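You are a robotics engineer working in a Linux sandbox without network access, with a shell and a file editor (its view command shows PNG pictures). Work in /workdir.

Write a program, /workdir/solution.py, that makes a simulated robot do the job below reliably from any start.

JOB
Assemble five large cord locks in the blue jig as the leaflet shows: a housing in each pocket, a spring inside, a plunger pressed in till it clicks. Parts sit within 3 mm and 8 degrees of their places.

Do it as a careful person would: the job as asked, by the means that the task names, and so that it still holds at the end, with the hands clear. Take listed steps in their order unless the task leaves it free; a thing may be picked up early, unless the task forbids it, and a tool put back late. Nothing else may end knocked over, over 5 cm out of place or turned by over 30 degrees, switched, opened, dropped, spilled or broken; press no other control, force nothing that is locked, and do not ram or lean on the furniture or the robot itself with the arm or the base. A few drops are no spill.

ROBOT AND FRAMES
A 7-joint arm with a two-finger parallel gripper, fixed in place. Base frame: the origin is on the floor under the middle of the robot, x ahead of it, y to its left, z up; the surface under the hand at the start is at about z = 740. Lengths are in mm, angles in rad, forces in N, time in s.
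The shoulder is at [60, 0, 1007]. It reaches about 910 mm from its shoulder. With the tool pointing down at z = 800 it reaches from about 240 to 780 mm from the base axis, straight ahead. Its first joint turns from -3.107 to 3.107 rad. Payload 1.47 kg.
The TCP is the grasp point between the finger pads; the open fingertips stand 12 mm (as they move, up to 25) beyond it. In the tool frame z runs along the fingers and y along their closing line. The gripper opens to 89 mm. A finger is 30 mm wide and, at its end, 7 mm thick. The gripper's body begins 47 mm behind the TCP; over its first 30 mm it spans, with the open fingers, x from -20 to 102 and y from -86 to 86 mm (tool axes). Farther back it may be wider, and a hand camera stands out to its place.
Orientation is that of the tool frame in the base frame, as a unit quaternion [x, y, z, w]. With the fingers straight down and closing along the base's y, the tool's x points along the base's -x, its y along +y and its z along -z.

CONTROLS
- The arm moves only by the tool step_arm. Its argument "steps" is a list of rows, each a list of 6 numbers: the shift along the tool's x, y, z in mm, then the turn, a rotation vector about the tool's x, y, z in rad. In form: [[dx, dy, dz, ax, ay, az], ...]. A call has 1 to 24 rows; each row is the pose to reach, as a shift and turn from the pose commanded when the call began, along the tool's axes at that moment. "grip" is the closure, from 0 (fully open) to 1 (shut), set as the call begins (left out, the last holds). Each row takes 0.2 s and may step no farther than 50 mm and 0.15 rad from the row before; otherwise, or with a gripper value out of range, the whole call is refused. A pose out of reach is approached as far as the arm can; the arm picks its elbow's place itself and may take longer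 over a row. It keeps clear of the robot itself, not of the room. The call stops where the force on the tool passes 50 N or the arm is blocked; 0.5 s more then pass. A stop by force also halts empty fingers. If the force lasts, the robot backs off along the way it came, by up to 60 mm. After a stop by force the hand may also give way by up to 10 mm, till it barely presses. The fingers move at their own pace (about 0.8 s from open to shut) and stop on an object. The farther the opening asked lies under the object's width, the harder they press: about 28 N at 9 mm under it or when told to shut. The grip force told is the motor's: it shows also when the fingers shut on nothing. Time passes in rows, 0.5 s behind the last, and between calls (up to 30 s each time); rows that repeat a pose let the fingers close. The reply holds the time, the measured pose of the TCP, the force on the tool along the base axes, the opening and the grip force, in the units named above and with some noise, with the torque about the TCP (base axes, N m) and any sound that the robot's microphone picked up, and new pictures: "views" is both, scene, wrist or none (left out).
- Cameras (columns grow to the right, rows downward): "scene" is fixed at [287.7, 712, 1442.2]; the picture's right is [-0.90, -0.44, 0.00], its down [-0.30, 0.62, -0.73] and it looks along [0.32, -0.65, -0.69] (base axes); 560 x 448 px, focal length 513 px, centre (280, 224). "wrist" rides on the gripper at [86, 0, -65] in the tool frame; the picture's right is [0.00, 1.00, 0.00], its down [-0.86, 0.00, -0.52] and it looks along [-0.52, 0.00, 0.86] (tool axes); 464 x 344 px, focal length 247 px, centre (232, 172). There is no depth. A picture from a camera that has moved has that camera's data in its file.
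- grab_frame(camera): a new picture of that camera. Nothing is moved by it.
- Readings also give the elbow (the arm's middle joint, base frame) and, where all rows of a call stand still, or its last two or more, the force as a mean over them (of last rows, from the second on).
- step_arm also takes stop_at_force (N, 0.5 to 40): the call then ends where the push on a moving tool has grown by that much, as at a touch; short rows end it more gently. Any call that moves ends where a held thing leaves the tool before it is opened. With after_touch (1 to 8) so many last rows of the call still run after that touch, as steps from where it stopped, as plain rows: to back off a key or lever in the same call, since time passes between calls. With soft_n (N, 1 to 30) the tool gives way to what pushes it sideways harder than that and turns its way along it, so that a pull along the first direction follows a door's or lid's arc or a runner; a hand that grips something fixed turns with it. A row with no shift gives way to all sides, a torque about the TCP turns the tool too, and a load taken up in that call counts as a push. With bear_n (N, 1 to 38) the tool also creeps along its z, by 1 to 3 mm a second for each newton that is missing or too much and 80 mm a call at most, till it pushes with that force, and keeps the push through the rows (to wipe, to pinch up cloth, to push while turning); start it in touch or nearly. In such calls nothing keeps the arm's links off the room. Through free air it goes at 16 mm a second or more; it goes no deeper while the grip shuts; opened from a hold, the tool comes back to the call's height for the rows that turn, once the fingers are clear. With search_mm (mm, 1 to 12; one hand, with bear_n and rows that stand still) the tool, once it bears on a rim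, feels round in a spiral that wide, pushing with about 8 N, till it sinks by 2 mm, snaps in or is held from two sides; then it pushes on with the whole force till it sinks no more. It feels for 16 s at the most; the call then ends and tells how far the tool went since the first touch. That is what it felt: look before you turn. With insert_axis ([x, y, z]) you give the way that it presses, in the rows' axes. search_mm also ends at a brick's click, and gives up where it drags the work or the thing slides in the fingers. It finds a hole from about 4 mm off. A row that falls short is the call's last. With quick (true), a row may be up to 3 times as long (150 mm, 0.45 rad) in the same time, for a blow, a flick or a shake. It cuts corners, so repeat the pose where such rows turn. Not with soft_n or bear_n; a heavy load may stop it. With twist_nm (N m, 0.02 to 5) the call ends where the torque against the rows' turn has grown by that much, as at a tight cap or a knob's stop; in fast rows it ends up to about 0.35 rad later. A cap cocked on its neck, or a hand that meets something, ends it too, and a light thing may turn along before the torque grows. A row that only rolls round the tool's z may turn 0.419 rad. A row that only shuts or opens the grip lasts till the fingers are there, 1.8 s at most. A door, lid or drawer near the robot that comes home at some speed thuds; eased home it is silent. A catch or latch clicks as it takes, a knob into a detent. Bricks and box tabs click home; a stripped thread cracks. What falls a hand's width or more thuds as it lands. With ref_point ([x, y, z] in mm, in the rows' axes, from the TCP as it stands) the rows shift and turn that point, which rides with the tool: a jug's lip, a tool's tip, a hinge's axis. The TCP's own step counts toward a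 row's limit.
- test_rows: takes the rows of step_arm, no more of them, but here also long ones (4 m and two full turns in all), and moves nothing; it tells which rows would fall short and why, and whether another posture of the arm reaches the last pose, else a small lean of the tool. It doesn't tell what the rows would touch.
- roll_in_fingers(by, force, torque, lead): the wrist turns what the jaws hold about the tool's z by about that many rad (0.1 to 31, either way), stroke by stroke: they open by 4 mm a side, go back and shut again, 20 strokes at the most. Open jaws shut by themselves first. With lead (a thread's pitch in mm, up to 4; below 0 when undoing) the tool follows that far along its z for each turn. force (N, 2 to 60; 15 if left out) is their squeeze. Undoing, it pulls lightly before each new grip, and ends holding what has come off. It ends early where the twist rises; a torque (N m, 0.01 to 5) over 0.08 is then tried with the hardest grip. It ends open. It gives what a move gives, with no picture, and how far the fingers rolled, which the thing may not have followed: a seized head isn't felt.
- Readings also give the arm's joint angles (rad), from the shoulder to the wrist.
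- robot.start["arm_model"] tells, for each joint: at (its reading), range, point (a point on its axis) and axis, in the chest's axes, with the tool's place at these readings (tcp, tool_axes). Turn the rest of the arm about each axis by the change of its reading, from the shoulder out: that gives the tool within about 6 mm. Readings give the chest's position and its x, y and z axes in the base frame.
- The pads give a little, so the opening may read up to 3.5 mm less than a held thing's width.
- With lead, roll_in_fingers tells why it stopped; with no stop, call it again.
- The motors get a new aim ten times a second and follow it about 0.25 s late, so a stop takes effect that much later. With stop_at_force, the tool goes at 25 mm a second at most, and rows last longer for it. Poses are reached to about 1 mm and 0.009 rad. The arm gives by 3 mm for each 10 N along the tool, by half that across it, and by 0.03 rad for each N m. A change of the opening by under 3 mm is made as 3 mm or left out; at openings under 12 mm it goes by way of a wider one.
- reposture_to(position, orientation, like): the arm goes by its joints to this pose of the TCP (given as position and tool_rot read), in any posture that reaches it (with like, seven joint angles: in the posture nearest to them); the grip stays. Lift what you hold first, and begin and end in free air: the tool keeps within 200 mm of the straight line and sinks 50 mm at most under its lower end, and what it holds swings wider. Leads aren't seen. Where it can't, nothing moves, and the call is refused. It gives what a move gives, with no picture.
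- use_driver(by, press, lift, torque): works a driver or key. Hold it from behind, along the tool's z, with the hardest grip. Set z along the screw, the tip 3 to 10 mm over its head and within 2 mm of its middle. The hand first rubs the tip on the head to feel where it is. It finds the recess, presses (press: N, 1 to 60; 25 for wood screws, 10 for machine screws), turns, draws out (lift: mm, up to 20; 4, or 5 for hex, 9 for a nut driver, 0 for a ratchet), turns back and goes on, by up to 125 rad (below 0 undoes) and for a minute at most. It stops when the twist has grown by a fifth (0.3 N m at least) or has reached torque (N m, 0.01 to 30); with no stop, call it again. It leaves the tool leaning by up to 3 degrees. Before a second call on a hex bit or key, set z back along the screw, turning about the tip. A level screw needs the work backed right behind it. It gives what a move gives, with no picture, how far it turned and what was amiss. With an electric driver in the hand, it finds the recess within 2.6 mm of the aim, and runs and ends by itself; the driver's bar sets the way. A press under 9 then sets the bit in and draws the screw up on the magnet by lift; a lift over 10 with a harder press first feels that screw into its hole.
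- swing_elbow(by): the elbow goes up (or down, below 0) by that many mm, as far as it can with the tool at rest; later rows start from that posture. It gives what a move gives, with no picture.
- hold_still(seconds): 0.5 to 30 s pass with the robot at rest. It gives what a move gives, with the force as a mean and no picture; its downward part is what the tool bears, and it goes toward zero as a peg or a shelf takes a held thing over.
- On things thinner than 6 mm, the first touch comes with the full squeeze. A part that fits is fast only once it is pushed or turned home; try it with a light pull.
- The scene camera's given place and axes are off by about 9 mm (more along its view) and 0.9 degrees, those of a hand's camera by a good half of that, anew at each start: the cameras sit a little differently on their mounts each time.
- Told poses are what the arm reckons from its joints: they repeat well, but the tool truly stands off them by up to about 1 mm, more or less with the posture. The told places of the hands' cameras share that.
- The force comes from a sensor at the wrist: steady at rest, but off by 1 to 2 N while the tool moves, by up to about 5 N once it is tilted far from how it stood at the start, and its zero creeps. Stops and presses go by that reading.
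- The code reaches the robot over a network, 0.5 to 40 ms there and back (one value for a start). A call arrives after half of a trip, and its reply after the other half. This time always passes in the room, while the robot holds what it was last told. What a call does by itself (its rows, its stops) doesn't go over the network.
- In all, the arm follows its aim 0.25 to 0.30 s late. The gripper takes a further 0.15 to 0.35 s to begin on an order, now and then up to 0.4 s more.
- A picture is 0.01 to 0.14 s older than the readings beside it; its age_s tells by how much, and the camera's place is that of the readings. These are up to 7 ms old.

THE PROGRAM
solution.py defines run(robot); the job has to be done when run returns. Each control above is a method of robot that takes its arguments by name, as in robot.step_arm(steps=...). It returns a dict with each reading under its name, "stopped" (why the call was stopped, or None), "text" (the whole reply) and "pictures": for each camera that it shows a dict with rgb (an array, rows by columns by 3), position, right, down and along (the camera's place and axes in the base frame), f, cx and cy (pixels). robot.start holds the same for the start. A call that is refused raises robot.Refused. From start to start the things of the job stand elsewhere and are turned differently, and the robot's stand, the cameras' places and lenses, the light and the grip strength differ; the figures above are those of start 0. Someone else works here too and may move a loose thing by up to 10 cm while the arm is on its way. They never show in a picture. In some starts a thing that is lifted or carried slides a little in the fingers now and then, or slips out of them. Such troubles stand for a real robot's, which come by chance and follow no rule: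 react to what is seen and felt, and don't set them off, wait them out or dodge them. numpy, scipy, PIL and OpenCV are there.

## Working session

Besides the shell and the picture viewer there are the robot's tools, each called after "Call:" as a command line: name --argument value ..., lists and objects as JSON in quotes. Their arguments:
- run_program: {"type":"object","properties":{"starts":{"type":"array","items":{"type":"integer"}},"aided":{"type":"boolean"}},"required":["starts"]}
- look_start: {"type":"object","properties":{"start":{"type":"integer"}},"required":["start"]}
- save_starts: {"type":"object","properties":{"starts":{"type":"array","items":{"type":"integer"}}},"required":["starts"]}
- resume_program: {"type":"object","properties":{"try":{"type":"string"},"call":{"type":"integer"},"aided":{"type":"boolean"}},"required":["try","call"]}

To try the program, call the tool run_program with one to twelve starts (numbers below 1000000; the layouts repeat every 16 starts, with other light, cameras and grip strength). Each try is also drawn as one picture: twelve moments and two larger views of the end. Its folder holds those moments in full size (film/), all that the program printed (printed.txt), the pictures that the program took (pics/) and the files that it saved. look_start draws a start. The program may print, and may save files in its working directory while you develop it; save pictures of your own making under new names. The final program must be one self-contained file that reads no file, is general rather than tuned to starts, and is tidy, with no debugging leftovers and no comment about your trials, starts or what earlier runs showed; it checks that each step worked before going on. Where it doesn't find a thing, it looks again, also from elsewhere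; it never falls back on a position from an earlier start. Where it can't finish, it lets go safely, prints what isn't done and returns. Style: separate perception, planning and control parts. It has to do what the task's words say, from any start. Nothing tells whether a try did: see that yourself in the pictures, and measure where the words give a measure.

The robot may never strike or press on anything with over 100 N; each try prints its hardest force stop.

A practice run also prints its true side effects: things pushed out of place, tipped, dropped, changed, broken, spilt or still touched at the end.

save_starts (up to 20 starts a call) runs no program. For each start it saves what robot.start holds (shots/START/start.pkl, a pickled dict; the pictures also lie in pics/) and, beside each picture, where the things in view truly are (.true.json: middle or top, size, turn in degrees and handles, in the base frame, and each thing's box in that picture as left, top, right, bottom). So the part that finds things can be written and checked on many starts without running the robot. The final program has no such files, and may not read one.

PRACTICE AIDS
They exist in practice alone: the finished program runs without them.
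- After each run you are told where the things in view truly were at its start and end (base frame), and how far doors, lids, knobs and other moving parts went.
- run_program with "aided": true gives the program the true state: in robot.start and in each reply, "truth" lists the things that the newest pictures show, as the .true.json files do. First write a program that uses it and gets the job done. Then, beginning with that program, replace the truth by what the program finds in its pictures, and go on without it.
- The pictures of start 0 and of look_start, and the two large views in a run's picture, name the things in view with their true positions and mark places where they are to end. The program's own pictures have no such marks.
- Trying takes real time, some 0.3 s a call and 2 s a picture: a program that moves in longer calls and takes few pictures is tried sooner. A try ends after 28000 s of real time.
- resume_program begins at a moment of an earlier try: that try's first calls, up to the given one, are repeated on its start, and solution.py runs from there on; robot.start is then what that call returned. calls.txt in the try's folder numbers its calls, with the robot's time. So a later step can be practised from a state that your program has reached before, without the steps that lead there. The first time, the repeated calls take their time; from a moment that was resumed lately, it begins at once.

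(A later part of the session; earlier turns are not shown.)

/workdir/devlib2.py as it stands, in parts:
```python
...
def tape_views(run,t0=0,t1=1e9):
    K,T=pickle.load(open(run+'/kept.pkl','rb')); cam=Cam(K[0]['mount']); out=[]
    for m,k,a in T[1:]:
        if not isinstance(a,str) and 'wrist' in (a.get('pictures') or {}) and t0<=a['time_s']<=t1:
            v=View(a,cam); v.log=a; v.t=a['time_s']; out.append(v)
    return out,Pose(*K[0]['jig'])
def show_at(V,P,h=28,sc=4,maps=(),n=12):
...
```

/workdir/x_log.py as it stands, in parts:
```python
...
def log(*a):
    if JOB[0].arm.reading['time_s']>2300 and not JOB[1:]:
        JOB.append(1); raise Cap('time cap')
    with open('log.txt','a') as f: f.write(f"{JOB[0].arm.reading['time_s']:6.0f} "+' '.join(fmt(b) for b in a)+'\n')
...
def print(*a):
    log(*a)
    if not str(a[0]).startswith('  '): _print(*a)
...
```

Call:
run_program --starts '[0,1,2,9,99,100,101,102,104,106,108,111]' --aided true

```text
start 0: the program ran to its end; ended at 1675 s after 1094 calls; force stops 0; side effects: none; picture: runs/020_start0/film.png
truly, at the start (base frame, mm): large housing middle [492.0, 71.0, 758.0], turned 52.0 degrees; large spring middle [754.0, 102.0, 749.0], turned 151.0 degrees; large housing middle [484.0, 295.0, 758.0], turned 137.0 degrees; large spring middle [638.0, 375.0, 749.0], turned 58.0 degrees; large housing middle [588.0, 309.0, 758.0], turned 100.0 degrees; large housing middle [703.0, 27.0, 758.0], turned -2.0 degrees; large spring middle [764.0, 246.0, 749.0], turned 167.0 degrees; large housing middle [470.0, -10.0, 758.0], turned 133.0 degrees; large spring middle [551.0, 52.0, 749.0], turned -86.0 degrees; large plunger middle [575.0, 383.0, 745.0], turned -145.0 degrees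; large plunger middle [544.0, -53.0, 745.0], turned -98.0 degrees; large plunger middle [690.0, 128.0, 745.0], turned 165.0 degrees; large plunger middle [553.0, 212.0, 745.0], turned -154.0 degrees; large plunger middle [530.0, 148.0, 745.0], turned -91.0 degrees; press nest middle [560.0, -180.0, 753.0], turned -90.0 degrees; press nest middle [550.0, -120.0, 753.0], turned -90.0 degrees
truly, at the end (base frame, mm): large housing middle [640.0, 88.0, 764.0], turned 90.0 degrees; large housing middle [641.0, 272.0, 764.0], turned -90.0 degrees; large housing middle [640.0, 226.0, 764.0], turned 90.0 degrees; large housing middle [640.0, 134.0, 764.0], turned 90.0 degrees; large housing middle [640.0, 180.0, 764.0], turned -90.0 degrees; large plunger middle [640.0, 180.0, 778.0], turned 91.0 degrees; large plunger middle [640.0, 88.0, 778.0], turned 90.0 degrees; large plunger middle [640.0, 226.0, 778.0], turned 91.0 degrees; large plunger middle [640.0, 134.0, 778.0], turned 89.0 degrees; large plunger middle [641.0, 272.0, 778.0], turned 89.0 degrees; plunger holder middle [790.0, 135.0, 746.0], turned -90.0 degrees; spring peg bar middle [730.0, 225.0, 749.0], turned -90.0 degrees; stop collar middle [690.0, -120.0, 750.0], turned -90.0 degrees; press nest middle [550.0, -120.0, 753.0], turned -90.0 degrees; press nest middle [620.0, -145.0, 753.0], turned -90.0 degrees; lock leaflet middle [935.0, 179.0, 873.0], turned -94.0 degrees
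Pocket 3, housing: test drop; looking again.
Pocket 2, spring: test drop; looking again.
Pocket 4, spring: test drop; looking again.
Pocket 2, plunger: test drop; looking again.
Pocket 4, plunger: test drop; looking again.
Pocket 4, plunger: the fingers met something on the way down; looking again.
Pocket 5, plunger: the fingers met something on the way down; looking again.
Pocket 5, plunger: the fingers met something on the way down; looking again.
Pocket 5, plunger: the fingers met something on the way down; looking again.
Pocket 5, plunger: the fingers met something on the way down; looking again.
Pocket 5, plunger: the fingers met something on the way down; looking again.
5 of 5 cord locks are assembled.
sim 1674s real 2312s cpu 255s

start 1: the program ran to its end; ended at 1242 s after 825 calls; force stops 0; side effects: none; picture: runs/020_start1/film.png
truly, at the start (base frame, mm): large housing middle [692.0, 400.0, 758.0], turned 21.0 degrees; large spring middle [784.0, 318.0, 749.0], turned 121.0 degrees; large housing middle [709.0, 101.0, 758.0], turned -69.0 degrees; large spring middle [500.0, 319.0, 749.0], turned -18.0 degrees; large housing middle [589.0, 35.0, 758.0], turned 156.0 degrees; large spring middle [722.0, 365.0, 749.0], turned -135.0 degrees; large housing middle [593.0, 153.0, 758.0], turned -81.0 degrees; large housing middle [452.0, 76.0, 758.0], turned 3.0 degrees; large spring middle [706.0, 309.0, 749.0], turned -11.0 degrees; large plunger middle [695.0, 184.0, 745.0], turned -21.0 degrees; large plunger middle [589.0, 313.0, 745.0], turned 57.0 degrees; large plunger middle [756.0, 82.0, 745.0], turned 146.0 degrees; large plunger middle [546.0, 199.0, 745.0], turned 39.0 degrees; large plunger middle [682.0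, 337.0, 745.0], turned -155.0 degrees; press nest middle [550.0, -70.0, 753.0], turned -90.0 degrees; press nest middle [560.0, -130.0, 753.0], turned -90.0 degrees
truly, at the end (base frame, mm): large housing middle [641.0, 322.0, 764.0], turned 90.0 degrees; large housing middle [640.0, 230.0, 764.0], turned 90.0 degrees; large housing middle [640.0, 184.0, 764.0], turned -90.0 degrees; large housing middle [641.0, 276.0, 764.0], turned -90.0 degrees; large housing middle [640.0, 138.0, 764.0], turned 90.0 degrees; large plunger middle [641.0, 276.0, 778.0], turned 90.0 degrees; large plunger middle [640.0, 138.0, 778.0], turned 89.0 degrees; large plunger middle [640.0, 230.0, 778.0], turned 88.0 degrees; large plunger middle [641.0, 322.0, 778.0], turned 91.0 degrees; large plunger middle [640.0, 184.0, 778.0], turned 90.0 degrees; plunger holder middle [790.0, 185.0, 746.0], turned -90.0 degrees; spring peg bar middle [744.0, 285.0, 749.0], turned -90.0 degrees; stop collar middle [690.0, -70.0, 750.0], turned -90.0 degrees; press nest middle [550.0, -70.0, 753.0], turned -90.0 degrees; press nest middle [620.0, -95.0, 753.0], turned -90.0 degrees; lock leaflet middle [942.0, 225.0, 873.0], turned -91.0 degrees
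Pocket 3, housing: test drop; looking again.
Pocket 2, spring: test drop; looking again.
Pocket 4, spring: test drop; looking again.
Pocket 2, plunger: test drop; looking again.
Pocket 4, plunger: test drop; looking again.
5 of 5 cord locks are assembled.
sim 1242s real 1846s cpu 191s

start 2: the program ran to its end; ended at 2108 s after 1445 calls; force stops 0; side effects: none; picture: runs/020_start2/film.png
truly, at the start (base frame, mm): large housing middle [702.0, 372.0, 758.0], turned 96.0 degrees; large spring middle [481.0, 366.0, 749.0], turned 88.0 degrees; large housing middle [637.0, 3.0, 758.0], turned 73.0 degrees; large spring middle [709.0, -4.0, 749.0], turned 28.0 degrees; large housing middle [552.0, 180.0, 758.0], turned -32.0 degrees; large spring middle [638.0, -42.0, 749.0], turned 141.0 degrees; large housing middle [626.0, 143.0, 758.0], turned 165.0 degrees; large spring middle [758.0, 9.0, 749.0], turned 109.0 degrees; large housing middle [446.0, 143.0, 758.0], turned -75.0 degrees; large spring middle [569.0, 323.0, 749.0], turned -56.0 degrees; large plunger middle [488.0, 287.0, 745.0], turned 89.0 degrees; large plunger middle [532.0, 131.0, 745.0], turned 174.0 degrees; large plunger middle [689.0, 73.0, 745.0], turned 82.0 degrees; large plunger middle [751.0, 373.0, 745.0], turned 164.0 degrees; large plunger middle [633.0, 227.0, 745.0], turned -114.0 degrees; press nest middle [510.0, -180.0, 753.0], turned -90.0 degrees
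truly, at the end (base frame, mm): large housing middle [590.0, 134.0, 764.0], turned 90.0 degrees; large housing middle [590.0, 180.0, 764.0], turned 90.0 degrees; large spring middle [589.0, 177.0, 776.0], turned 22.0 degrees; large housing middle [590.0, 226.0, 764.0], turned 90.0 degrees; large housing middle [590.0, 88.0, 764.0], turned -90.0 degrees; large housing middle [590.0, 272.0, 764.0], turned -90.0 degrees; large plunger middle [590.0, 272.0, 778.0], turned 90.0 degrees; large plunger middle [470.0, 179.0, 747.0], turned -111.0 degrees; large plunger middle [590.0, 134.0, 778.0], turned 90.0 degrees; large plunger middle [501.0, 100.0, 745.0], turned 13.0 degrees; large plunger middle [590.0, 226.0, 778.0], turned 90.0 degrees; spring peg bar middle [680.0, 225.0, 749.0], turned -90.0 degrees; plunger holder middle [740.0, 135.0, 746.0], turned -90.0 degrees; stop collar middle [640.0, -120.0, 750.0], turned -90.0 degrees; lock leaflet middle [890.0, 209.0, 873.0], turned -88.0 degrees; press nest middle [500.0, -120.0, 753.0], turned -90.0 degrees
Pocket 3, housing: test drop; looking again.
Pocket 2, spring: test drop; looking again.
Pocket 4, spring: test drop; looking again.
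Pocket 5, spring: it is gone from its place; looking again.
Pocket 2, plunger: test drop; looking again.
Pocket 3, plunger: it doesn't go in; looking again.
Pocket 3, plunger: test drop; looking again.
Pocket 3, plunger: it doesn't go in; looking again.
Pocket 3, plunger: it doesn't go in; looking again.
Pocket 3, plunger: it doesn't go in; looking again.
Pocket 3, plunger: it doesn't go in; looking again.
Pocket 3, plunger: it doesn't go in; looking again.
Pocket 3, plunger: it doesn't go in; looking again.
Not done: pocket 3 has no plunger.
Not done: pocket 5 has no spring, no plunger.
3 of 5 cord locks are assembled.
sim 2108s real 2919s cpu 346s

start 9: the program ran to its end; ended at 2305 s after 1519 calls; force stops 0; side effects: lk plunger2 is still touched; picture: runs/020_start9/film.png
truly, at the start (base frame, mm): large housing middle [507.0, -393.0, 758.0], turned 59.0 degrees; large spring middle [796.0, -434.0, 749.0], turned 17.0 degrees; large housing middle [575.0, -301.0, 758.0], turned 135.0 degrees; large spring middle [611.0, -431.0, 749.0], turned 136.0 degrees; large housing middle [502.0, -319.0, 758.0], turned 43.0 degrees; large spring middle [433.0, -533.0, 749.0], turned 50.0 degrees; large housing middle [503.0, -543.0, 758.0], turned -107.0 degrees; large spring middle [544.0, -574.0, 761.0], turned -6.0 degrees; large housing middle [524.0, -673.0, 758.0], turned -17.0 degrees; large spring middle [583.0, -440.0, 749.0], turned 87.0 degrees; large plunger middle [546.0, -218.0, 745.0], turned 171.0 degrees; large plunger middle [563.0, -647.0, 745.0], turned 22.0 degrees; large plunger middle [643.0, -330.0, 762.0], turned -96.0 degrees; large plunger middle [505.0, -248.0, 745.0], turned -10.0 degrees; large plunger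 middle [440.0, -612.0, 745.0], turned -58.0 degrees
truly, at the end (base frame, mm): large housing middle [613.0, -364.0, 764.0], turned -135.0 degrees; large spring middle [796.0, -434.0, 749.0], turned 17.0 degrees; large housing middle [515.0, -461.0, 764.0], turned -135.0 degrees; large housing middle [580.0, -396.0, 764.0], turned 45.0 degrees; large housing middle [548.0, -429.0, 764.0], turned 45.0 degrees; large plunger middle [548.0, -429.0, 778.0], turned 45.0 degrees; large plunger middle [495.0, -441.0, 809.0], turned -135.0 degrees; large plunger middle [647.0, -332.0, 754.0], turned -45.0 degrees; large plunger middle [580.0, -396.0, 778.0], turned 45.0 degrees; large plunger middle [613.0, -364.0, 778.0], turned 45.0 degrees; spring peg bar middle [616.0, -497.0, 749.0], turned -137.0 degrees; press nest middle [304.0, -544.0, 753.0], turned -135.0 degrees; plunger holder middle [654.0, -534.0, 746.0], turned -135.0 degrees; stop collar middle [403.0, -643.0, 750.0], turned -135.0 degrees; press nest middle [336.0, -612.0, 753.0], turned -135.0 degrees; return spring middle [449.0, -696.0, 762.0], turned -135.0 degrees
Pocket 1, housing: the fingers closed to 0.0 mm; looking again.
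Pocket 1, housing: it doesn't go in; looking again.
Pocket 1, housing: it doesn't go in; looking again.
Pocket 1, housing: it doesn't go in; looking again.
Pocket 1, housing: it doesn't go in; looking again.
Pocket 1, housing: it doesn't go in; looking again.
Pocket 1, housing: it doesn't go in; looking again.
Pocket 1, housing: it doesn't go in; looking again.
Pocket 1, housing: it doesn't go in; looking again.
Pocket 1, housing: it doesn't go in; looking again.
Pocket 1, housing: it doesn't go in; looking again.
Pocket 1, housing: it slipped out of the fingers; looking again.
Pocket 1, housing: it doesn't go in; looking again.
Pocket 1, housing: it doesn't go in; looking again.
Pocket 5, housing: it is gone from its place; looking again.
~^^^^^^
  File "solution.py", line 2224, in carry
    _carry(self,move)
    ~~~~~~^^^^^^^^^^^
  File "solution.py", line 1836, in carry
    keep("hand", self.pilot.picture() and self.arm.reading, move)
    ~~~~^^^^^^^^^^^^^^^^^^^^^^^^^^^^^^^^^^^^^^^^^^^^^^^^^^^^^^^^^
  File "solution.py", line 2182, in keep
    t=min(T,key=lambda t:np.linalg.norm(t['centre']-P.p)); log('   truth',tag,t['centre']-P.p,'tool',(t['centre']-P.p)@tool_pose(r).R,'tilt',t.get('tilt'),'yaw',t.get('yaw'),'exp',math.degrees(math.acos(min(1,P.R[2,2]))))
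                                                           ~~~^^^^^^^^^^^^^^^^^^^^^^^^^^^^^^^^^^^^^^^^^^^^^^^^^^^^^^^^^^^^^^^^^^^^^^^^^^^^^^^^^^^^^^^^^^^^^^^^^^^^^^^^^^^^^^^^^^^^^^^^^^^^^^^^^^^^^^^^^^^^^^^^^^^^^^^^^^^^^^^
  File "solution.py", line 2167, in log
    JOB.append(1); raise Cap('time cap')
                   ^^^^^^^^^^^^^^^^^^^^^
<run_path>.Cap: time cap

sim 2305s real 3054s cpu 373s

start 99: the program ran to its end; ended at 1835 s after 1154 calls; force stops 1, the hardest at 50 N; side effects: none; picture: runs/020_start99/film.png
truly, at the start (base frame, mm): large housing middle [457.0, 57.0, 758.0], turned 67.0 degrees; large housing middle [689.0, 85.0, 758.0], turned -82.0 degrees; large spring middle [632.0, -126.0, 749.0], turned 88.0 degrees; large housing middle [673.0, 253.0, 758.0], turned 145.0 degrees; large spring middle [569.0, 56.0, 749.0], turned 2.0 degrees; large housing middle [393.0, 10.0, 758.0], turned -23.0 degrees; large spring middle [489.0, -81.0, 749.0], turned 97.0 degrees; large housing middle [606.0, 163.0, 758.0], turned -47.0 degrees; large spring middle [517.0, 205.0, 749.0], turned -6.0 degrees; large plunger middle [736.0, -156.0, 745.0], turned 67.0 degrees; large plunger middle [495.0, 145.0, 745.0], turned -129.0 degrees; large plunger middle [707.0, -29.0, 745.0], turned -130.0 degrees; large plunger middle [695.0, -83.0, 745.0], turned 142.0 degrees; large plunger middle [574.0, -151.0, 745.0], turned -143.0 degrees; press nest middle [550.0, -220.0, 753.0], turned -90.0 degrees; press nest middle [560.0, -280.0, 753.0], turned -90.0 degrees
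truly, at the end (base frame, mm): large housing middle [640.0, -12.0, 764.0], turned -89.0 degrees; large housing middle [640.0, 126.0, 764.0], turned 90.0 degrees; large housing middle [641.0, 80.0, 764.0], turned -90.0 degrees; large housing middle [640.0, 34.0, 764.0], turned 90.0 degrees; large housing middle [640.0, 172.0, 764.0], turned 90.0 degrees; large plunger middle [830.0, -189.0, 745.0], turned 73.0 degrees; large plunger middle [640.0, 126.0, 778.0], turned 90.0 degrees; large plunger middle [640.0, 172.0, 778.0], turned 90.0 degrees; large plunger middle [641.0, 80.0, 778.0], turned 90.0 degrees; large plunger middle [640.0, 34.0, 778.0], turned 90.0 degrees; return spring middle [760.0, -225.0, 762.0], turned -90.0 degrees; stop collar middle [690.0, -220.0, 750.0], turned -90.0 degrees; return spring middle [760.0, -290.0, 762.0], turned -90.0 degrees; stop collar middle [690.0, -280.0, 750.0], turned -90.0 degrees; plunger holder middle [790.0, 35.0, 746.0], turned -90.0 degrees; press nest middle [620.0, -245.0, 753.0], turned -90.0 degrees
Pocket 3, housing: test drop; looking again.
Pocket 3, housing: the fingers closed to 30.0 mm; looking again.
Pocket 3, housing: it doesn't go in; looking again.
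Pocket 3, housing: it doesn't go in; looking again.
Pocket 3, housing: it slipped out of the fingers; looking again.
Pocket 2, spring: test drop; looking again.
Pocket 4, spring: test drop; looking again.
Pocket 2, plunger: test drop; looking again.
Pocket 4, plunger: test drop; looking again.
Pocket 4, plunger: it slipped out of the fingers; looking again.
Pocket 5, plunger: it is gone from its place; looking again.
Not done: pocket 5 has no plunger.
4 of 5 cord locks are assembled.
sim 1835s real 2672s cpu 428s

start 100: the program ran to its end; ended at 970 s after 655 calls; force stops 0; side effects: none; picture: runs/020_start100/film.png
truly, at the start (base frame, mm): large housing middle [575.0, 372.0, 758.0], turned -19.0 degrees; large spring middle [540.0, 243.0, 749.0], turned -91.0 degrees; large housing middle [457.0, 230.0, 758.0], turned -34.0 degrees; large spring middle [757.0, 295.0, 749.0], turned 50.0 degrees; large housing middle [501.0, 138.0, 758.0], turned -114.0 degrees; large spring middle [775.0, 278.0, 744.0], turned 105.0 degrees; large housing middle [732.0, 127.0, 758.0], turned 0.0 degrees; large spring middle [538.0, 273.0, 749.0], turned -85.0 degrees; large housing middle [676.0, 142.0, 758.0], turned -38.0 degrees; large spring middle [593.0, 200.0, 749.0], turned 124.0 degrees; large plunger middle [505.0, 359.0, 745.0], turned 77.0 degrees; large plunger middle [504.0, 26.0, 745.0], turned 39.0 degrees; large plunger middle [588.0, 164.0, 745.0], turned -92.0 degrees; large plunger middle [826.0, 45.0, 745.0], turned 0.0 degrees; large plunger middle [804.0, 380.0, 745.0], turned -35.0 degrees
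truly, at the end (base frame, mm): large housing middle [640.0, 322.0, 764.0], turned 90.0 degrees; large housing middle [640.0, 276.0, 764.0], turned 90.0 degrees; large housing middle [641.0, 184.0, 764.0], turned -90.0 degrees; large housing middle [640.0, 138.0, 764.0], turned 90.0 degrees; large housing middle [640.0, 230.0, 764.0], turned 90.0 degrees; large plunger middle [640.0, 276.0, 778.0], turned 90.0 degrees; large plunger middle [641.0, 184.0, 778.0], turned 90.0 degrees; large plunger middle [640.0, 322.0, 778.0], turned 90.0 degrees; large plunger middle [640.0, 138.0, 778.0], turned 90.0 degrees; large plunger middle [640.0, 230.0, 778.0], turned 90.0 degrees; spring peg bar middle [730.0, 275.0, 749.0], turned -90.0 degrees; plunger holder middle [802.0, 216.0, 746.0], turned -88.0 degrees; stop collar middle [690.0, -70.0, 750.0], turned -90.0 degrees; press nest middle [550.0, -70.0, 753.0], turned -90.0 degrees; press nest middle [620.0, -95.0, 753.0], turned -90.0 degrees; return spring middle [760.0, -75.0, 762.0], turned -90.0 degrees
Pocket 2, plunger: it is gone from its place; looking again.
5 of 5 cord locks are assembled.
sim 970s real 1488s cpu 129s

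start 101: the program ran to its end; ended at 1638 s after 1109 calls; force stops 0; side effects: none; picture: runs/020_start101/film.png
truly, at the start (base frame, mm): large housing middle [459.0, 38.0, 758.0], turned 52.0 degrees; large spring middle [583.0, 100.0, 749.0], turned -28.0 degrees; large housing middle [535.0, 95.0, 758.0], turned 28.0 degrees; large spring middle [475.0, 210.0, 749.0], turned 68.0 degrees; large housing middle [552.0, 170.0, 758.0], turned -87.0 degrees; large spring middle [452.0, 142.0, 749.0], turned 55.0 degrees; large housing middle [638.0, 333.0, 758.0], turned 105.0 degrees; large spring middle [511.0, 214.0, 749.0], turned 40.0 degrees; large housing middle [718.0, 25.0, 758.0], turned 26.0 degrees; large spring middle [472.0, 101.0, 749.0], turned -101.0 degrees; large plunger middle [596.0, -32.0, 745.0], turned 97.0 degrees; large plunger middle [680.0, 107.0, 745.0], turned 158.0 degrees; large plunger middle [574.0, 288.0, 745.0], turned 161.0 degrees; large plunger middle [611.0, -124.0, 745.0], turned -21.0 degrees; large plunger middle [675.0, 286.0, 745.0], turned -126.0 degrees; sample case middle [600.0, 505.0, 759.0], turned -90.0 degrees
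truly, at the end (base frame, mm): large housing middle [640.0, 130.0, 764.0], turned 90.0 degrees; large housing middle [640.0, 176.0, 764.0], turned 90.0 degrees; large housing middle [641.0, 222.0, 764.0], turned -90.0 degrees; large housing middle [640.0, 38.0, 764.0], turned -90.0 degrees; large housing middle [640.0, 84.0, 764.0], turned 90.0 degrees; large plunger middle [641.0, 222.0, 778.0], turned 89.0 degrees; large plunger middle [640.0, 176.0, 778.0], turned 90.0 degrees; large plunger middle [640.0, 130.0, 778.0], turned 90.0 degrees; large plunger middle [640.0, 84.0, 778.0], turned 89.0 degrees; large plunger middle [640.0, 38.0, 778.0], turned 90.0 degrees; plunger holder middle [790.0, 85.0, 746.0], turned -90.0 degrees; spring peg bar middle [730.0, 175.0, 749.0], turned -90.0 degrees; stop collar middle [690.0, -170.0, 750.0], turned -90.0 degrees; press nest middle [550.0, -170.0, 753.0], turned -90.0 degrees; press nest middle [620.0, -195.0, 753.0], turned -90.0 degrees; return spring middle [760.0, -175.0, 762.0], turned -90.0 degrees
Pocket 3, housing: test drop; looking again.
Pocket 3, housing: it is gone from its place; looking again.
Pocket 3, housing: it doesn't go in; looking again.
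Pocket 3, housing: it doesn't go in; looking again.
Pocket 3, housing: something is in the way; looking again.
Pocket 2, spring: test drop; looking again.
Pocket 4, spring: test drop; looking again.
Pocket 1, plunger: the fingers closed to 0.0 mm; looking again.
Pocket 2, plunger: test drop; looking again.
Pocket 4, plunger: test drop; looking again.
5 of 5 cord locks are assembled.
sim 1638s real 2435s cpu 336s

start 102: the program ran to its end; ended at 1117 s after 674 calls; force stops 0; side effects: none; picture: runs/020_start102/film.png
truly, at the start (base frame, mm): large housing middle [497.0, 167.0, 758.0], turned 3.0 degrees; large spring middle [702.0, 118.0, 744.0], turned 73.0 degrees; large housing middle [474.0, 66.0, 758.0], turned 125.0 degrees; large spring middle [720.0, 283.0, 749.0], turned 75.0 degrees; large housing middle [527.0, 103.0, 758.0], turned 115.0 degrees; large spring middle [574.0, -104.0, 749.0], turned -99.0 degrees; large housing middle [335.0, 115.0, 758.0], turned -131.0 degrees; large spring middle [403.0, 76.0, 749.0], turned -161.0 degrees; large housing middle [499.0, 18.0, 758.0], turned 80.0 degrees; large spring middle [451.0, -61.0, 749.0], turned 132.0 degrees; large plunger middle [628.0, -102.0, 745.0], turned -60.0 degrees; large plunger middle [757.0, 64.0, 745.0], turned 26.0 degrees; large plunger middle [608.0, 288.0, 745.0], turned -133.0 degrees; large plunger middle [738.0, -146.0, 745.0], turned -9.0 degrees; large plunger middle [661.0, -38.0, 745.0], turned -141.0 degrees; spring peg bar middle [650.0, 129.0, 749.0], turned -91.0 degrees
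truly, at the end (base frame, mm): large housing middle [590.0, 172.0, 764.0], turned 90.0 degrees; large housing middle [590.0, 80.0, 764.0], turned -90.0 degrees; large housing middle [590.0, 126.0, 764.0], turned -90.0 degrees; large housing middle [590.0, -12.0, 764.0], turned 90.0 degrees; large housing middle [590.0, 34.0, 764.0], turned 90.0 degrees; large plunger middle [590.0, 172.0, 778.0], turned 90.0 degrees; large plunger middle [590.0, -12.0, 778.0], turned -91.0 degrees; large plunger middle [590.0, 126.0, 778.0], turned -90.0 degrees; large plunger middle [590.0, 34.0, 778.0], turned -90.0 degrees; large plunger middle [590.0, 80.0, 778.0], turned -90.0 degrees; spring peg bar middle [650.0, 129.0, 749.0], turned -91.0 degrees; plunger holder middle [730.0, 50.0, 746.0], turned -89.0 degrees; stop collar middle [640.0, -220.0, 750.0], turned -90.0 degrees; press nest middle [500.0, -220.0, 753.0], turned -90.0 degrees; press nest middle [570.0, -245.0, 753.0], turned -90.0 degrees; return spring middle [710.0, -225.0, 762.0], turned -90.0 degrees
5 of 5 cord locks are assembled.
sim 1117s real 1750s cpu 203s

start 104: the program ran to its end; ended at 1272 s after 825 calls; force stops 0; side effects: none; picture: runs/020_start104/film.png
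truly, at the start (base frame, mm): large housing middle [475.0, 271.0, 758.0], turned 19.0 degrees; large spring middle [576.0, 106.0, 749.0], turned 137.0 degrees; large housing middle [679.0, 186.0, 758.0], turned -129.0 degrees; large housing middle [618.0, 360.0, 758.0], turned -172.0 degrees; large spring middle [701.0, 115.0, 749.0], turned -140.0 degrees; large housing middle [577.0, 189.0, 758.0], turned -176.0 degrees; large housing middle [623.0, -93.0, 758.0], turned -67.0 degrees; large spring middle [516.0, 40.0, 749.0], turned -119.0 degrees; large plunger middle [538.0, 293.0, 745.0], turned -156.0 degrees; large plunger middle [693.0, 60.0, 745.0], turned -47.0 degrees; large plunger middle [742.0, -18.0, 745.0], turned -179.0 degrees; large plunger middle [428.0, -20.0, 745.0], turned -78.0 degrees; large plunger middle [795.0, -44.0, 745.0], turned -69.0 degrees; sample case middle [600.0, 555.0, 759.0], turned -90.0 degrees
truly, at the end (base frame, mm): large housing middle [640.0, 272.0, 764.0], turned 90.0 degrees; large housing middle [641.0, 180.0, 764.0], turned -90.0 degrees; large housing middle [640.0, 134.0, 764.0], turned -90.0 degrees; large housing middle [641.0, 225.0, 764.0], turned -90.0 degrees; large housing middle [640.0, 88.0, 764.0], turned 90.0 degrees; large plunger middle [640.0, 134.0, 778.0], turned 90.0 degrees; large plunger middle [640.0, 272.0, 778.0], turned 89.0 degrees; large plunger middle [641.0, 225.0, 778.0], turned 89.0 degrees; large plunger middle [641.0, 180.0, 778.0], turned 90.0 degrees; large plunger middle [640.0, 88.0, 778.0], turned 87.0 degrees; plunger holder middle [790.0, 135.0, 746.0], turned -90.0 degrees; spring peg bar middle [730.0, 225.0, 749.0], turned -90.0 degrees; stop collar middle [690.0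, -120.0, 750.0], turned -90.0 degrees; press nest middle [550.0, -120.0, 753.0], turned -90.0 degrees; press nest middle [620.0, -145.0, 753.0], turned -90.0 degrees; return spring middle [760.0, -125.0, 762.0], turned -90.0 degrees
Pocket 3, housing: test drop; looking again.
Pocket 2, spring: test drop; looking again.
Pocket 4, spring: test drop; looking again.
Pocket 2, plunger: it is gone from its place; looking again.
Pocket 2, plunger: test drop; looking again.
Pocket 4, plunger: test drop; looking again.
5 of 5 cord locks are assembled.
sim 1272s real 1919s cpu 211s

start 106: the program ran to its end; ended at 895 s after 596 calls; force stops 0; side effects: none; picture: runs/020_start106/film.png
truly, at the start (base frame, mm): large housing middle [506.0, -308.0, 758.0], turned -147.0 degrees; large spring middle [620.0, -538.0, 749.0], turned 178.0 degrees; large housing middle [275.0, -318.0, 758.0], turned -49.0 degrees; large spring middle [458.0, -530.0, 749.0], turned -155.0 degrees; large housing middle [193.0, -479.0, 758.0], turned -175.0 degrees; large spring middle [313.0, -559.0, 749.0], turned 18.0 degrees; large housing middle [530.0, -426.0, 758.0], turned -72.0 degrees; large spring middle [636.0, -440.0, 749.0], turned 48.0 degrees; large housing middle [379.0, -465.0, 758.0], turned 104.0 degrees; large spring middle [336.0, -371.0, 749.0], turned -46.0 degrees; large plunger middle [435.0, -339.0, 745.0], turned -131.0 degrees; large plunger middle [249.0, -558.0, 745.0], turned 108.0 degrees; large plunger middle [297.0, -510.0, 745.0], turned -126.0 degrees; large plunger middle [303.0, -442.0, 745.0], turned 127.0 degrees; large plunger middle [347.0, -619.0, 745.0], turned 45.0 degrees; press nest middle [163.0, -615.0, 753.0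], turned -135.0 degrees
truly, at the end (base frame, mm): large housing middle [504.0, -402.0, 764.0], turned -135.0 degrees; large housing middle [439.0, -467.0, 764.0], turned -135.0 degrees; large housing middle [406.0, -500.0, 764.0], turned 45.0 degrees; large housing middle [374.0, -532.0, 764.0], turned -135.0 degrees; large housing middle [471.0, -434.0, 764.0], turned 45.0 degrees; large plunger middle [471.0, -434.0, 778.0], turned 45.0 degrees; large plunger middle [374.0, -532.0, 778.0], turned 45.0 degrees; large plunger middle [439.0, -467.0, 778.0], turned 45.0 degrees; large plunger middle [504.0, -402.0, 778.0], turned 45.0 degrees; large plunger middle [406.0, -500.0, 778.0], turned 45.0 degrees; plunger holder middle [513.0, -604.0, 746.0], turned -135.0 degrees; spring peg bar middle [534.0, -498.0, 749.0], turned -135.0 degrees; stop collar middle [262.0, -714.0, 750.0], turned -135.0 degrees; press nest middle [163.0, -615.0, 753.0], turned -135.0 degrees; press nest middle [195.0, -682.0, 753.0], turned -135.0 degrees; return spring middle [308.0, -767.0, 762.0], turned -135.0 degrees
Pocket 2, housing: it is gone from its place; looking again.
5 of 5 cord locks are assembled.
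sim 895s real 1424s cpu 121s

start 108: the program ran to its end; ended at 902 s after 566 calls; force stops 0; side effects: none; picture: runs/020_start108/film.png
truly, at the start (base frame, mm): large housing middle [683.0, -22.0, 758.0], turned 33.0 degrees; large spring middle [564.0, -108.0, 749.0], turned 111.0 degrees; large housing middle [493.0, -166.0, 758.0], turned -148.0 degrees; large spring middle [669.0, -252.0, 749.0], turned 64.0 degrees; large housing middle [788.0, -227.0, 758.0], turned 52.0 degrees; large spring middle [818.0, 77.0, 749.0], turned 31.0 degrees; large housing middle [660.0, -204.0, 758.0], turned -17.0 degrees; large spring middle [816.0, 38.0, 749.0], turned 83.0 degrees; large housing middle [689.0, -140.0, 758.0], turned -80.0 degrees; large spring middle [565.0, -39.0, 749.0], turned -96.0 degrees; large plunger middle [791.0, 116.0, 745.0], turned 167.0 degrees; large plunger middle [571.0, 49.0, 745.0], turned 30.0 degrees; large plunger middle [670.0, 184.0, 745.0], turned -37.0 degrees; large plunger middle [733.0, -241.0, 745.0], turned -93.0 degrees; large plunger middle [509.0, -238.0, 745.0], turned 79.0 degrees; sample case middle [599.0, 355.0, 759.0], turned -90.0 degrees
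truly, at the end (base frame, mm): large housing middle [640.0, 72.0, 764.0], turned 90.0 degrees; large housing middle [640.0, -20.0, 764.0], turned 90.0 degrees; large housing middle [640.0, -112.0, 764.0], turned 90.0 degrees; large housing middle [640.0, -66.0, 764.0], turned -90.0 degrees; large housing middle [640.0, 26.0, 764.0], turned 90.0 degrees; large plunger middle [640.0, -20.0, 778.0], turned 90.0 degrees; large plunger middle [640.0, 72.0, 778.0], turned 89.0 degrees; large plunger middle [640.0, 26.0, 778.0], turned 90.0 degrees; large plunger middle [640.0, -66.0, 778.0], turned 91.0 degrees; large plunger middle [640.0, -112.0, 778.0], turned 90.0 degrees; plunger holder middle [790.0, -65.0, 746.0], turned -90.0 degrees; spring peg bar middle [730.0, 25.0, 749.0], turned -90.0 degrees; stop collar middle [690.0, -320.0, 750.0], turned -90.0 degrees; press nest middle [550.0, -320.0, 753.0], turned -90.0 degrees; press nest middle [620.0, -345.0, 753.0], turned -90.0 degrees; return spring middle [760.0, -325.0, 762.0], turned -90.0 degrees
5 of 5 cord locks are assembled.
sim 902s real 1387s cpu 113s

start 111: the program ran to its end; ended at 1008 s after 660 calls; force stops 0; side effects: none; picture: runs/020_start111/film.png
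truly, at the start (base frame, mm): large housing middle [589.0, 112.0, 758.0], turned 173.0 degrees; large spring middle [519.0, 80.0, 749.0], turned -61.0 degrees; large housing middle [597.0, 197.0, 758.0], turned -13.0 degrees; large spring middle [570.0, 77.0, 749.0], turned 49.0 degrees; large housing middle [532.0, -107.0, 758.0], turned -153.0 degrees; large spring middle [873.0, 63.0, 749.0], turned 23.0 degrees; large housing middle [704.0, -91.0, 758.0], turned 90.0 degrees; large spring middle [534.0, 196.0, 749.0], turned -157.0 degrees; large housing middle [648.0, -72.0, 758.0], turned -38.0 degrees; large spring middle [787.0, -61.0, 749.0], turned -149.0 degrees; large plunger middle [646.0, 130.0, 745.0], turned -34.0 degrees; large plunger middle [793.0, -24.0, 745.0], turned 178.0 degrees; large plunger middle [559.0, -36.0, 745.0], turned -84.0 degrees; large plunger middle [525.0, 7.0, 745.0], turned 162.0 degrees; large plunger middle [764.0, -118.0, 745.0], turned -14.0 degrees
truly, at the end (base frame, mm): large housing middle [690.0, 126.0, 764.0], turned -90.0 degrees; large housing middle [690.0, 172.0, 764.0], turned 90.0 degrees; large housing middle [690.0, -12.0, 764.0], turned 90.0 degrees; large housing middle [690.0, 34.0, 764.0], turned -90.0 degrees; large housing middle [690.0, 80.0, 764.0], turned 90.0 degrees; large plunger middle [690.0, 80.0, 778.0], turned 92.0 degrees; large plunger middle [690.0, 126.0, 778.0], turned 91.0 degrees; large plunger middle [690.0, 172.0, 778.0], turned 91.0 degrees; large plunger middle [690.0, -12.0, 778.0], turned 90.0 degrees; large plunger middle [690.0, 34.0, 778.0], turned 89.0 degrees; plunger holder middle [840.0, 35.0, 746.0], turned -90.0 degrees; spring peg bar middle [780.0, 125.0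, 749.0], turned -90.0 degrees; stop collar middle [740.0, -220.0, 750.0], turned -90.0 degrees; press nest middle [600.0, -220.0, 753.0], turned -90.0 degrees; press nest middle [670.0, -245.0, 753.0], turned -90.0 degrees; return spring middle [810.0, -225.0, 762.0], turned -90.0 degrees
Pocket 4, housing: it slipped out of the fingers; looking again.
Pocket 3, plunger: it slipped out of the fingers; looking again.
5 of 5 cord locks are assembled.
sim 1008s real 1540s cpu 128s
```

```bash
cd /workdir; grep -v "   push\|lower (\|press touch" runs/020_start9/log.txt | cut -c1-250 | head -64
```

```text
    25 jig [579.59,-396.03,740.86] 0.96 [88.27,1.29,-65.88]
    60 stock ((p 1.05) (h 1.02) (p 1.02) (p 1.01) (h 0.97) (h 0.96) (h 0.96) (h 0.92) (p 0.90) (s 0.77) (s 0.71) (s 0.66) (s 0.60) (s 0.59) (p 0.42))
    93    confirm plunger [-2.17,-2.39,0.25,-0.04,-0.17,-0.0] 0.69 (0.76 0.60 0.91 0.01)
    95    confirm plunger [1.54,0.0,0.23,-0.08,-2.98,0.21] 0.51 (0.62 0.60 0.83 0.02)
    95 plunger 0 [642.37,-330.97,762.74] 0.51 STAGE sq8.7 gap5.0 t-35 y126 -> t61 y-94 tip[7.0,-0.0,11.0] drop0.8 cost3.48
   104    truth hover [0.63,0.97,-0.74] tool [1.15,0.75,0.11] tilt 8 yaw -96.00 exp 6.12
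   110 grip 0.00 miss [0.21,-0.2,-0.38,0.0,0.0,-0.01]
   112 Pocket 1, housing: the fingers closed to 0.0 mm; looking again.
   122 near ((housing [574.87,-300.74,758.88] 0.99) (spring [610.46,-430.62,749.85] 0.75) (plunger [642.08,-334.37,751.24] 0.42))
   127    confirm housing [0.08,0.04,0.0,0.0,0.0,0.02] 0.82 (0.87 0.95 0.84 0.11)
   127 housing 0 [574.95,-300.7,758.89] 0.82 SEAT sq17.9 gap5.0 t-0 y-15 -> t0 y74 tip[-0.0,0.0,-1.0] drop0.0 cost0.05
   131    truth hover [0.05,-0.3,-0.89] tool [0.25,0.17,0.88] tilt 0 yaw 135.00 exp 0.14
   131    confirm housing [0.69,-0.68,-0.02,0.0,0.0,-0.01] 0.91 (0.94 0.96 0.91 0.20)
   131    confirm housing [-0.62,0.59,-0.1,-0.0,-0.0,0.01] 0.88 (0.90 0.96 0.90 0.16)
   138 grip 18.10 miss [-0.16,0.04,-0.04,0.0,-0.0,-0.01]
   140    truth lift [-0.02,0.51,-0.57] tool [-0.37,-0.35,0.57] tilt 0 yaw 135.00 exp 0.36
   146    truth hand [0.41,-0.01,-1.17] tool [0.29,0.3,1.17] tilt 0 yaw -135.00 exp 0.25
   191 Pocket 1, housing: it doesn't go in; looking again.
   200 near ((housing [501.5,-319.22,758.8] 1.03) (plunger [504.29,-248.09,745.16] 1.03) (plunger [546.12,-218.4,745.17] 1.02) (housing [576.24,-300.82,758.78] 1.01) (housing [507.03,-392.61,758.79] 0.96) (plunger [646.75,-332.18,753.02] 0.62))
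   210    seat 0 [-0.05,-0.02] rim 0.00 blue 0.28 ring 0.15 [-3.0,-0.6] mouth 0.11 0.36 0.50
   212    confirm housing [-0.12,-0.11,0.01,0.0,0.0,-0.02] 0.91 (0.90 0.95 0.89 0.06)
   212 housing 0 [501.39,-319.33,758.81] 0.91 SEAT sq17.9 gap5.0 t0 y79 -> t0 y74 tip[0.0,0.0,-1.0] drop0.0 cost0.10
   217    truth hover [0.61,0.33,-0.81] tool [0.67,0.17,0.81] tilt 0 yaw 43.00 exp 0.08
   217    confirm housing [0.4,0.3,-0.01,0.0,-0.0,0.01] 0.92 (0.94 0.96 0.92 0.20)
   217    confirm housing [-0.31,-0.22,-0.03,0.0,0.0,-0.01] 0.97 (0.95 0.97 0.93 0.14)
   225 grip 18.10 miss [0.04,0.02,-0.2,-0.0,0.0,-0.0]
   227    truth lift [0.19,0.29,-0.48] tool [0.34,-0.08,0.48] tilt 0 yaw 43.00 exp 0.08
   232    truth hand [0.5,-0.21,-0.78] tool [0.22,0.5,0.78] tilt 1 yaw 45.00 exp 0.45
   277 Pocket 1, housing: it doesn't go in; looking again.
   286 near ((housing [501.57,-319.73,758.86] 1.03) (plunger [504.18,-248.24,745.21] 1.02) (plunger [545.9,-218.61,745.21] 1.02) (housing [576.06,-301.02,758.81] 1.01) (housing [506.99,-392.86,758.84] 1.00))
   294    seat 0 [0.19,-0.16] rim 0.00 blue 0.33 ring 0.17 [-3.0,0.3] mouth 0.10 0.37 0.58
   296    confirm housing [0.35,0.11,0.02,-0.0,-0.0,-0.0] 0.82 (0.83 0.93 0.90 0.14)
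   296 housing 0 [507.34,-392.75,758.86] 0.82 SEAT sq17.9 gap5.0 t-0 y-80 -> t-0 y74 tip[0.0,0.0,-1.0] drop0.0 cost0.10
   302    truth hover [-0.34,-0.25,-0.86] tool [0.39,0.17,0.86] tilt 0 yaw 59.00 exp 0.07
   302    confirm housing [-0.49,-0.37,0.02,-0.0,0.0,0.0] 0.94 (0.94 0.96 0.94 0.19)
   302    confirm housing [0.24,0.29,-0.14,-0.0,-0.0,-0.0] 0.93 (0.91 0.97 0.95 0.18)
   308 grip 18.10 miss [0.18,-0.41,0.38,-0.0,-0.0,0.0]
   310    truth lift [0.7,0.56,-1.04] tool [-0.84,-0.31,1.04] tilt 0 yaw 59.00 exp 0.27
   317    truth hand [0.53,0.3,-0.74] tool [0.59,0.17,0.74] tilt 1 yaw -135.00 exp 0.24
   365 Pocket 1, housing: it doesn't go in; looking again.
   375 near ((housing [501.42,-319.35,758.82] 1.01) (housing [506.81,-391.67,758.86] 1.00) (housing [575.87,-300.76,758.83] 0.95) (spring [608.9,-429.81,749.86] 0.67) (spring [582.65,-440.15,749.86] 0.53))
   385    seat 0 [0.1,0.3] rim 0.00 blue 0.28 ring 0.15 [-3.0,-0.3] mouth 0.10 0.37 0.48
   388    confirm housing [0.09,-0.4,0.02,0.0,0.0,-0.01] 0.78 (0.92 0.95 0.78 0.16)
   388 housing 0 [502.75,-543.45,758.73] 0.78 SEAT sq17.9 gap5.0 t-0 y-56 -> t-0 y74 tip[0.0,0.0,-1.0] drop0.0 cost0.06
   394    truth hover [0.25,0.45,-0.73] tool [-0.5,-0.11,0.73] tilt 0 yaw -107.00 exp 0.17
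   394    confirm housing [-0.25,-0.03,0.01,0.0,-0.0,-0.0] 0.88 (0.91 0.96 0.93 0.23)
   394    confirm housing [0.11,0.04,-0.05,0.0,-0.0,-0.0] 0.88 (0.94 0.97 0.88 0.20)
   403 grip 18.10 miss [-0.18,0.24,-0.59,0.0,-0.01,-0.0]
   405    truth lift [0.11,-0.19,-0.99] tool [0.15,-0.16,0.99] tilt 0 yaw -107.00 exp 0.39
   413    truth hand [-0.29,0.5,-1.29] tool [0.15,-0.56,1.29] tilt 1 yaw 45.00 exp 0.34
   466 Pocket 1, housing: it doesn't go in; looking again.
   477 near ((housing [502.71,-543.94,758.9] 1.02) (plunger [439.86,-612.1,745.21] 0.96) (plunger [562.38,-647.0,745.16] 0.87) (spring [432.72,-533.02,749.85] 0.59) (spring [543.25,-573.47,761.84] 0.57))
   484    seat 0 [0.16,0.22] rim 0.00 blue 0.27 ring 0.15 [-3.0,0.0] mouth 0.11 0.34 0.48
   489    confirm housing [0.14,-0.1,0.01,0.0,0.0,0.01] 0.86 (0.85 0.92 0.88 0.01)
   489 housing 0 [523.61,-673.17,758.76] 0.86 SEAT sq17.9 gap5.0 t40 y39 -> t40 y75 tip[-6.0,0.0,6.0] drop3.3 cost0.81
   494    truth hover [0.39,0.17,-0.76] tool [-0.24,-0.27,0.79] tilt 0 yaw -17.00 exp 0.06
   494    confirm housing [-0.08,-0.28,-0.0,0.0,-0.0,-0.01] 0.81 (0.79 0.96 0.92 0.14)
   494    confirm housing [0.03,0.07,-0.02,0.0,-0.0,0.0] 0.88 (0.83 0.96 0.93 0.08)
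   502 grip 18.10 miss [0.01,-0.36,0.41,-0.0,0.01,-0.0]
   504    truth lift [0.46,-0.08,-0.83] tool [-0.17,-0.06,0.94] tilt 0 yaw -17.00 exp 0.18
   509    truth hand [0.13,-0.09,-1.02] tool [-0.63,0.16,0.8] tilt 0 yaw 45.00 exp 0.14
   558 Pocket 1, housing: it doesn't go in; looking again.
   568 near ((housing [522.89,-673.66,758.88] 1.00) (plunger [439.87,-612.62,745.22] 0.95) (plunger [562.49,-647.57,745.16] 0.87) (spring [543.19,-574.08,761.85] 0.70))
   578    seat 0 [0.1,0.06] rim 0.00 blue 0.30 ring 0.16 [-3.0,0.0] mouth 0.08 0.36 0.48
```

```bash
cd /workdir && cat > t_a.py <<'E'
from devlib2 import *
import sys
run,t0,t1=sys.argv[1],float(sys.argv[2]),float(sys.argv[3]); P=[float(v) for v in sys.argv[4:7]]
V,J=tape_views('runs/'+run,t0,t1)
ims=show_at(V,P,h=int(sys.argv[7]) if len(sys.argv)>7 else 40,sc=3,n=18)
while len(ims)%6: ims.append(ims[0]*0)
cv2.imwrite('v/a.png',np.vstack([np.hstack(ims[i:i+6]) for i in range(0,len(ims),6)]))
for v in V:
    T=[t for t in v.log.get('truth') or [] if t['name'].startswith('large') and np.linalg.norm(np.array(t['centre'])[:2]-P[:2])<20]
    s=[(t['name'][6],t['centre'],t['tilt'],t['yaw']) for t in T]
    if T and s!=globals().get('last'): print(round(v.t),s); last=s
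E
python3 t_a.py 020_start9 0 215 645 -331 760
```

```text
7 [('p', [643.0, -330.0, 762.0], 8, -96.0)]
118 [('p', [646.0, -330.0, 755.0], 60, -52.0)]
195 [('p', [647.0, -332.0, 754.0], 70, -44.0)]
```

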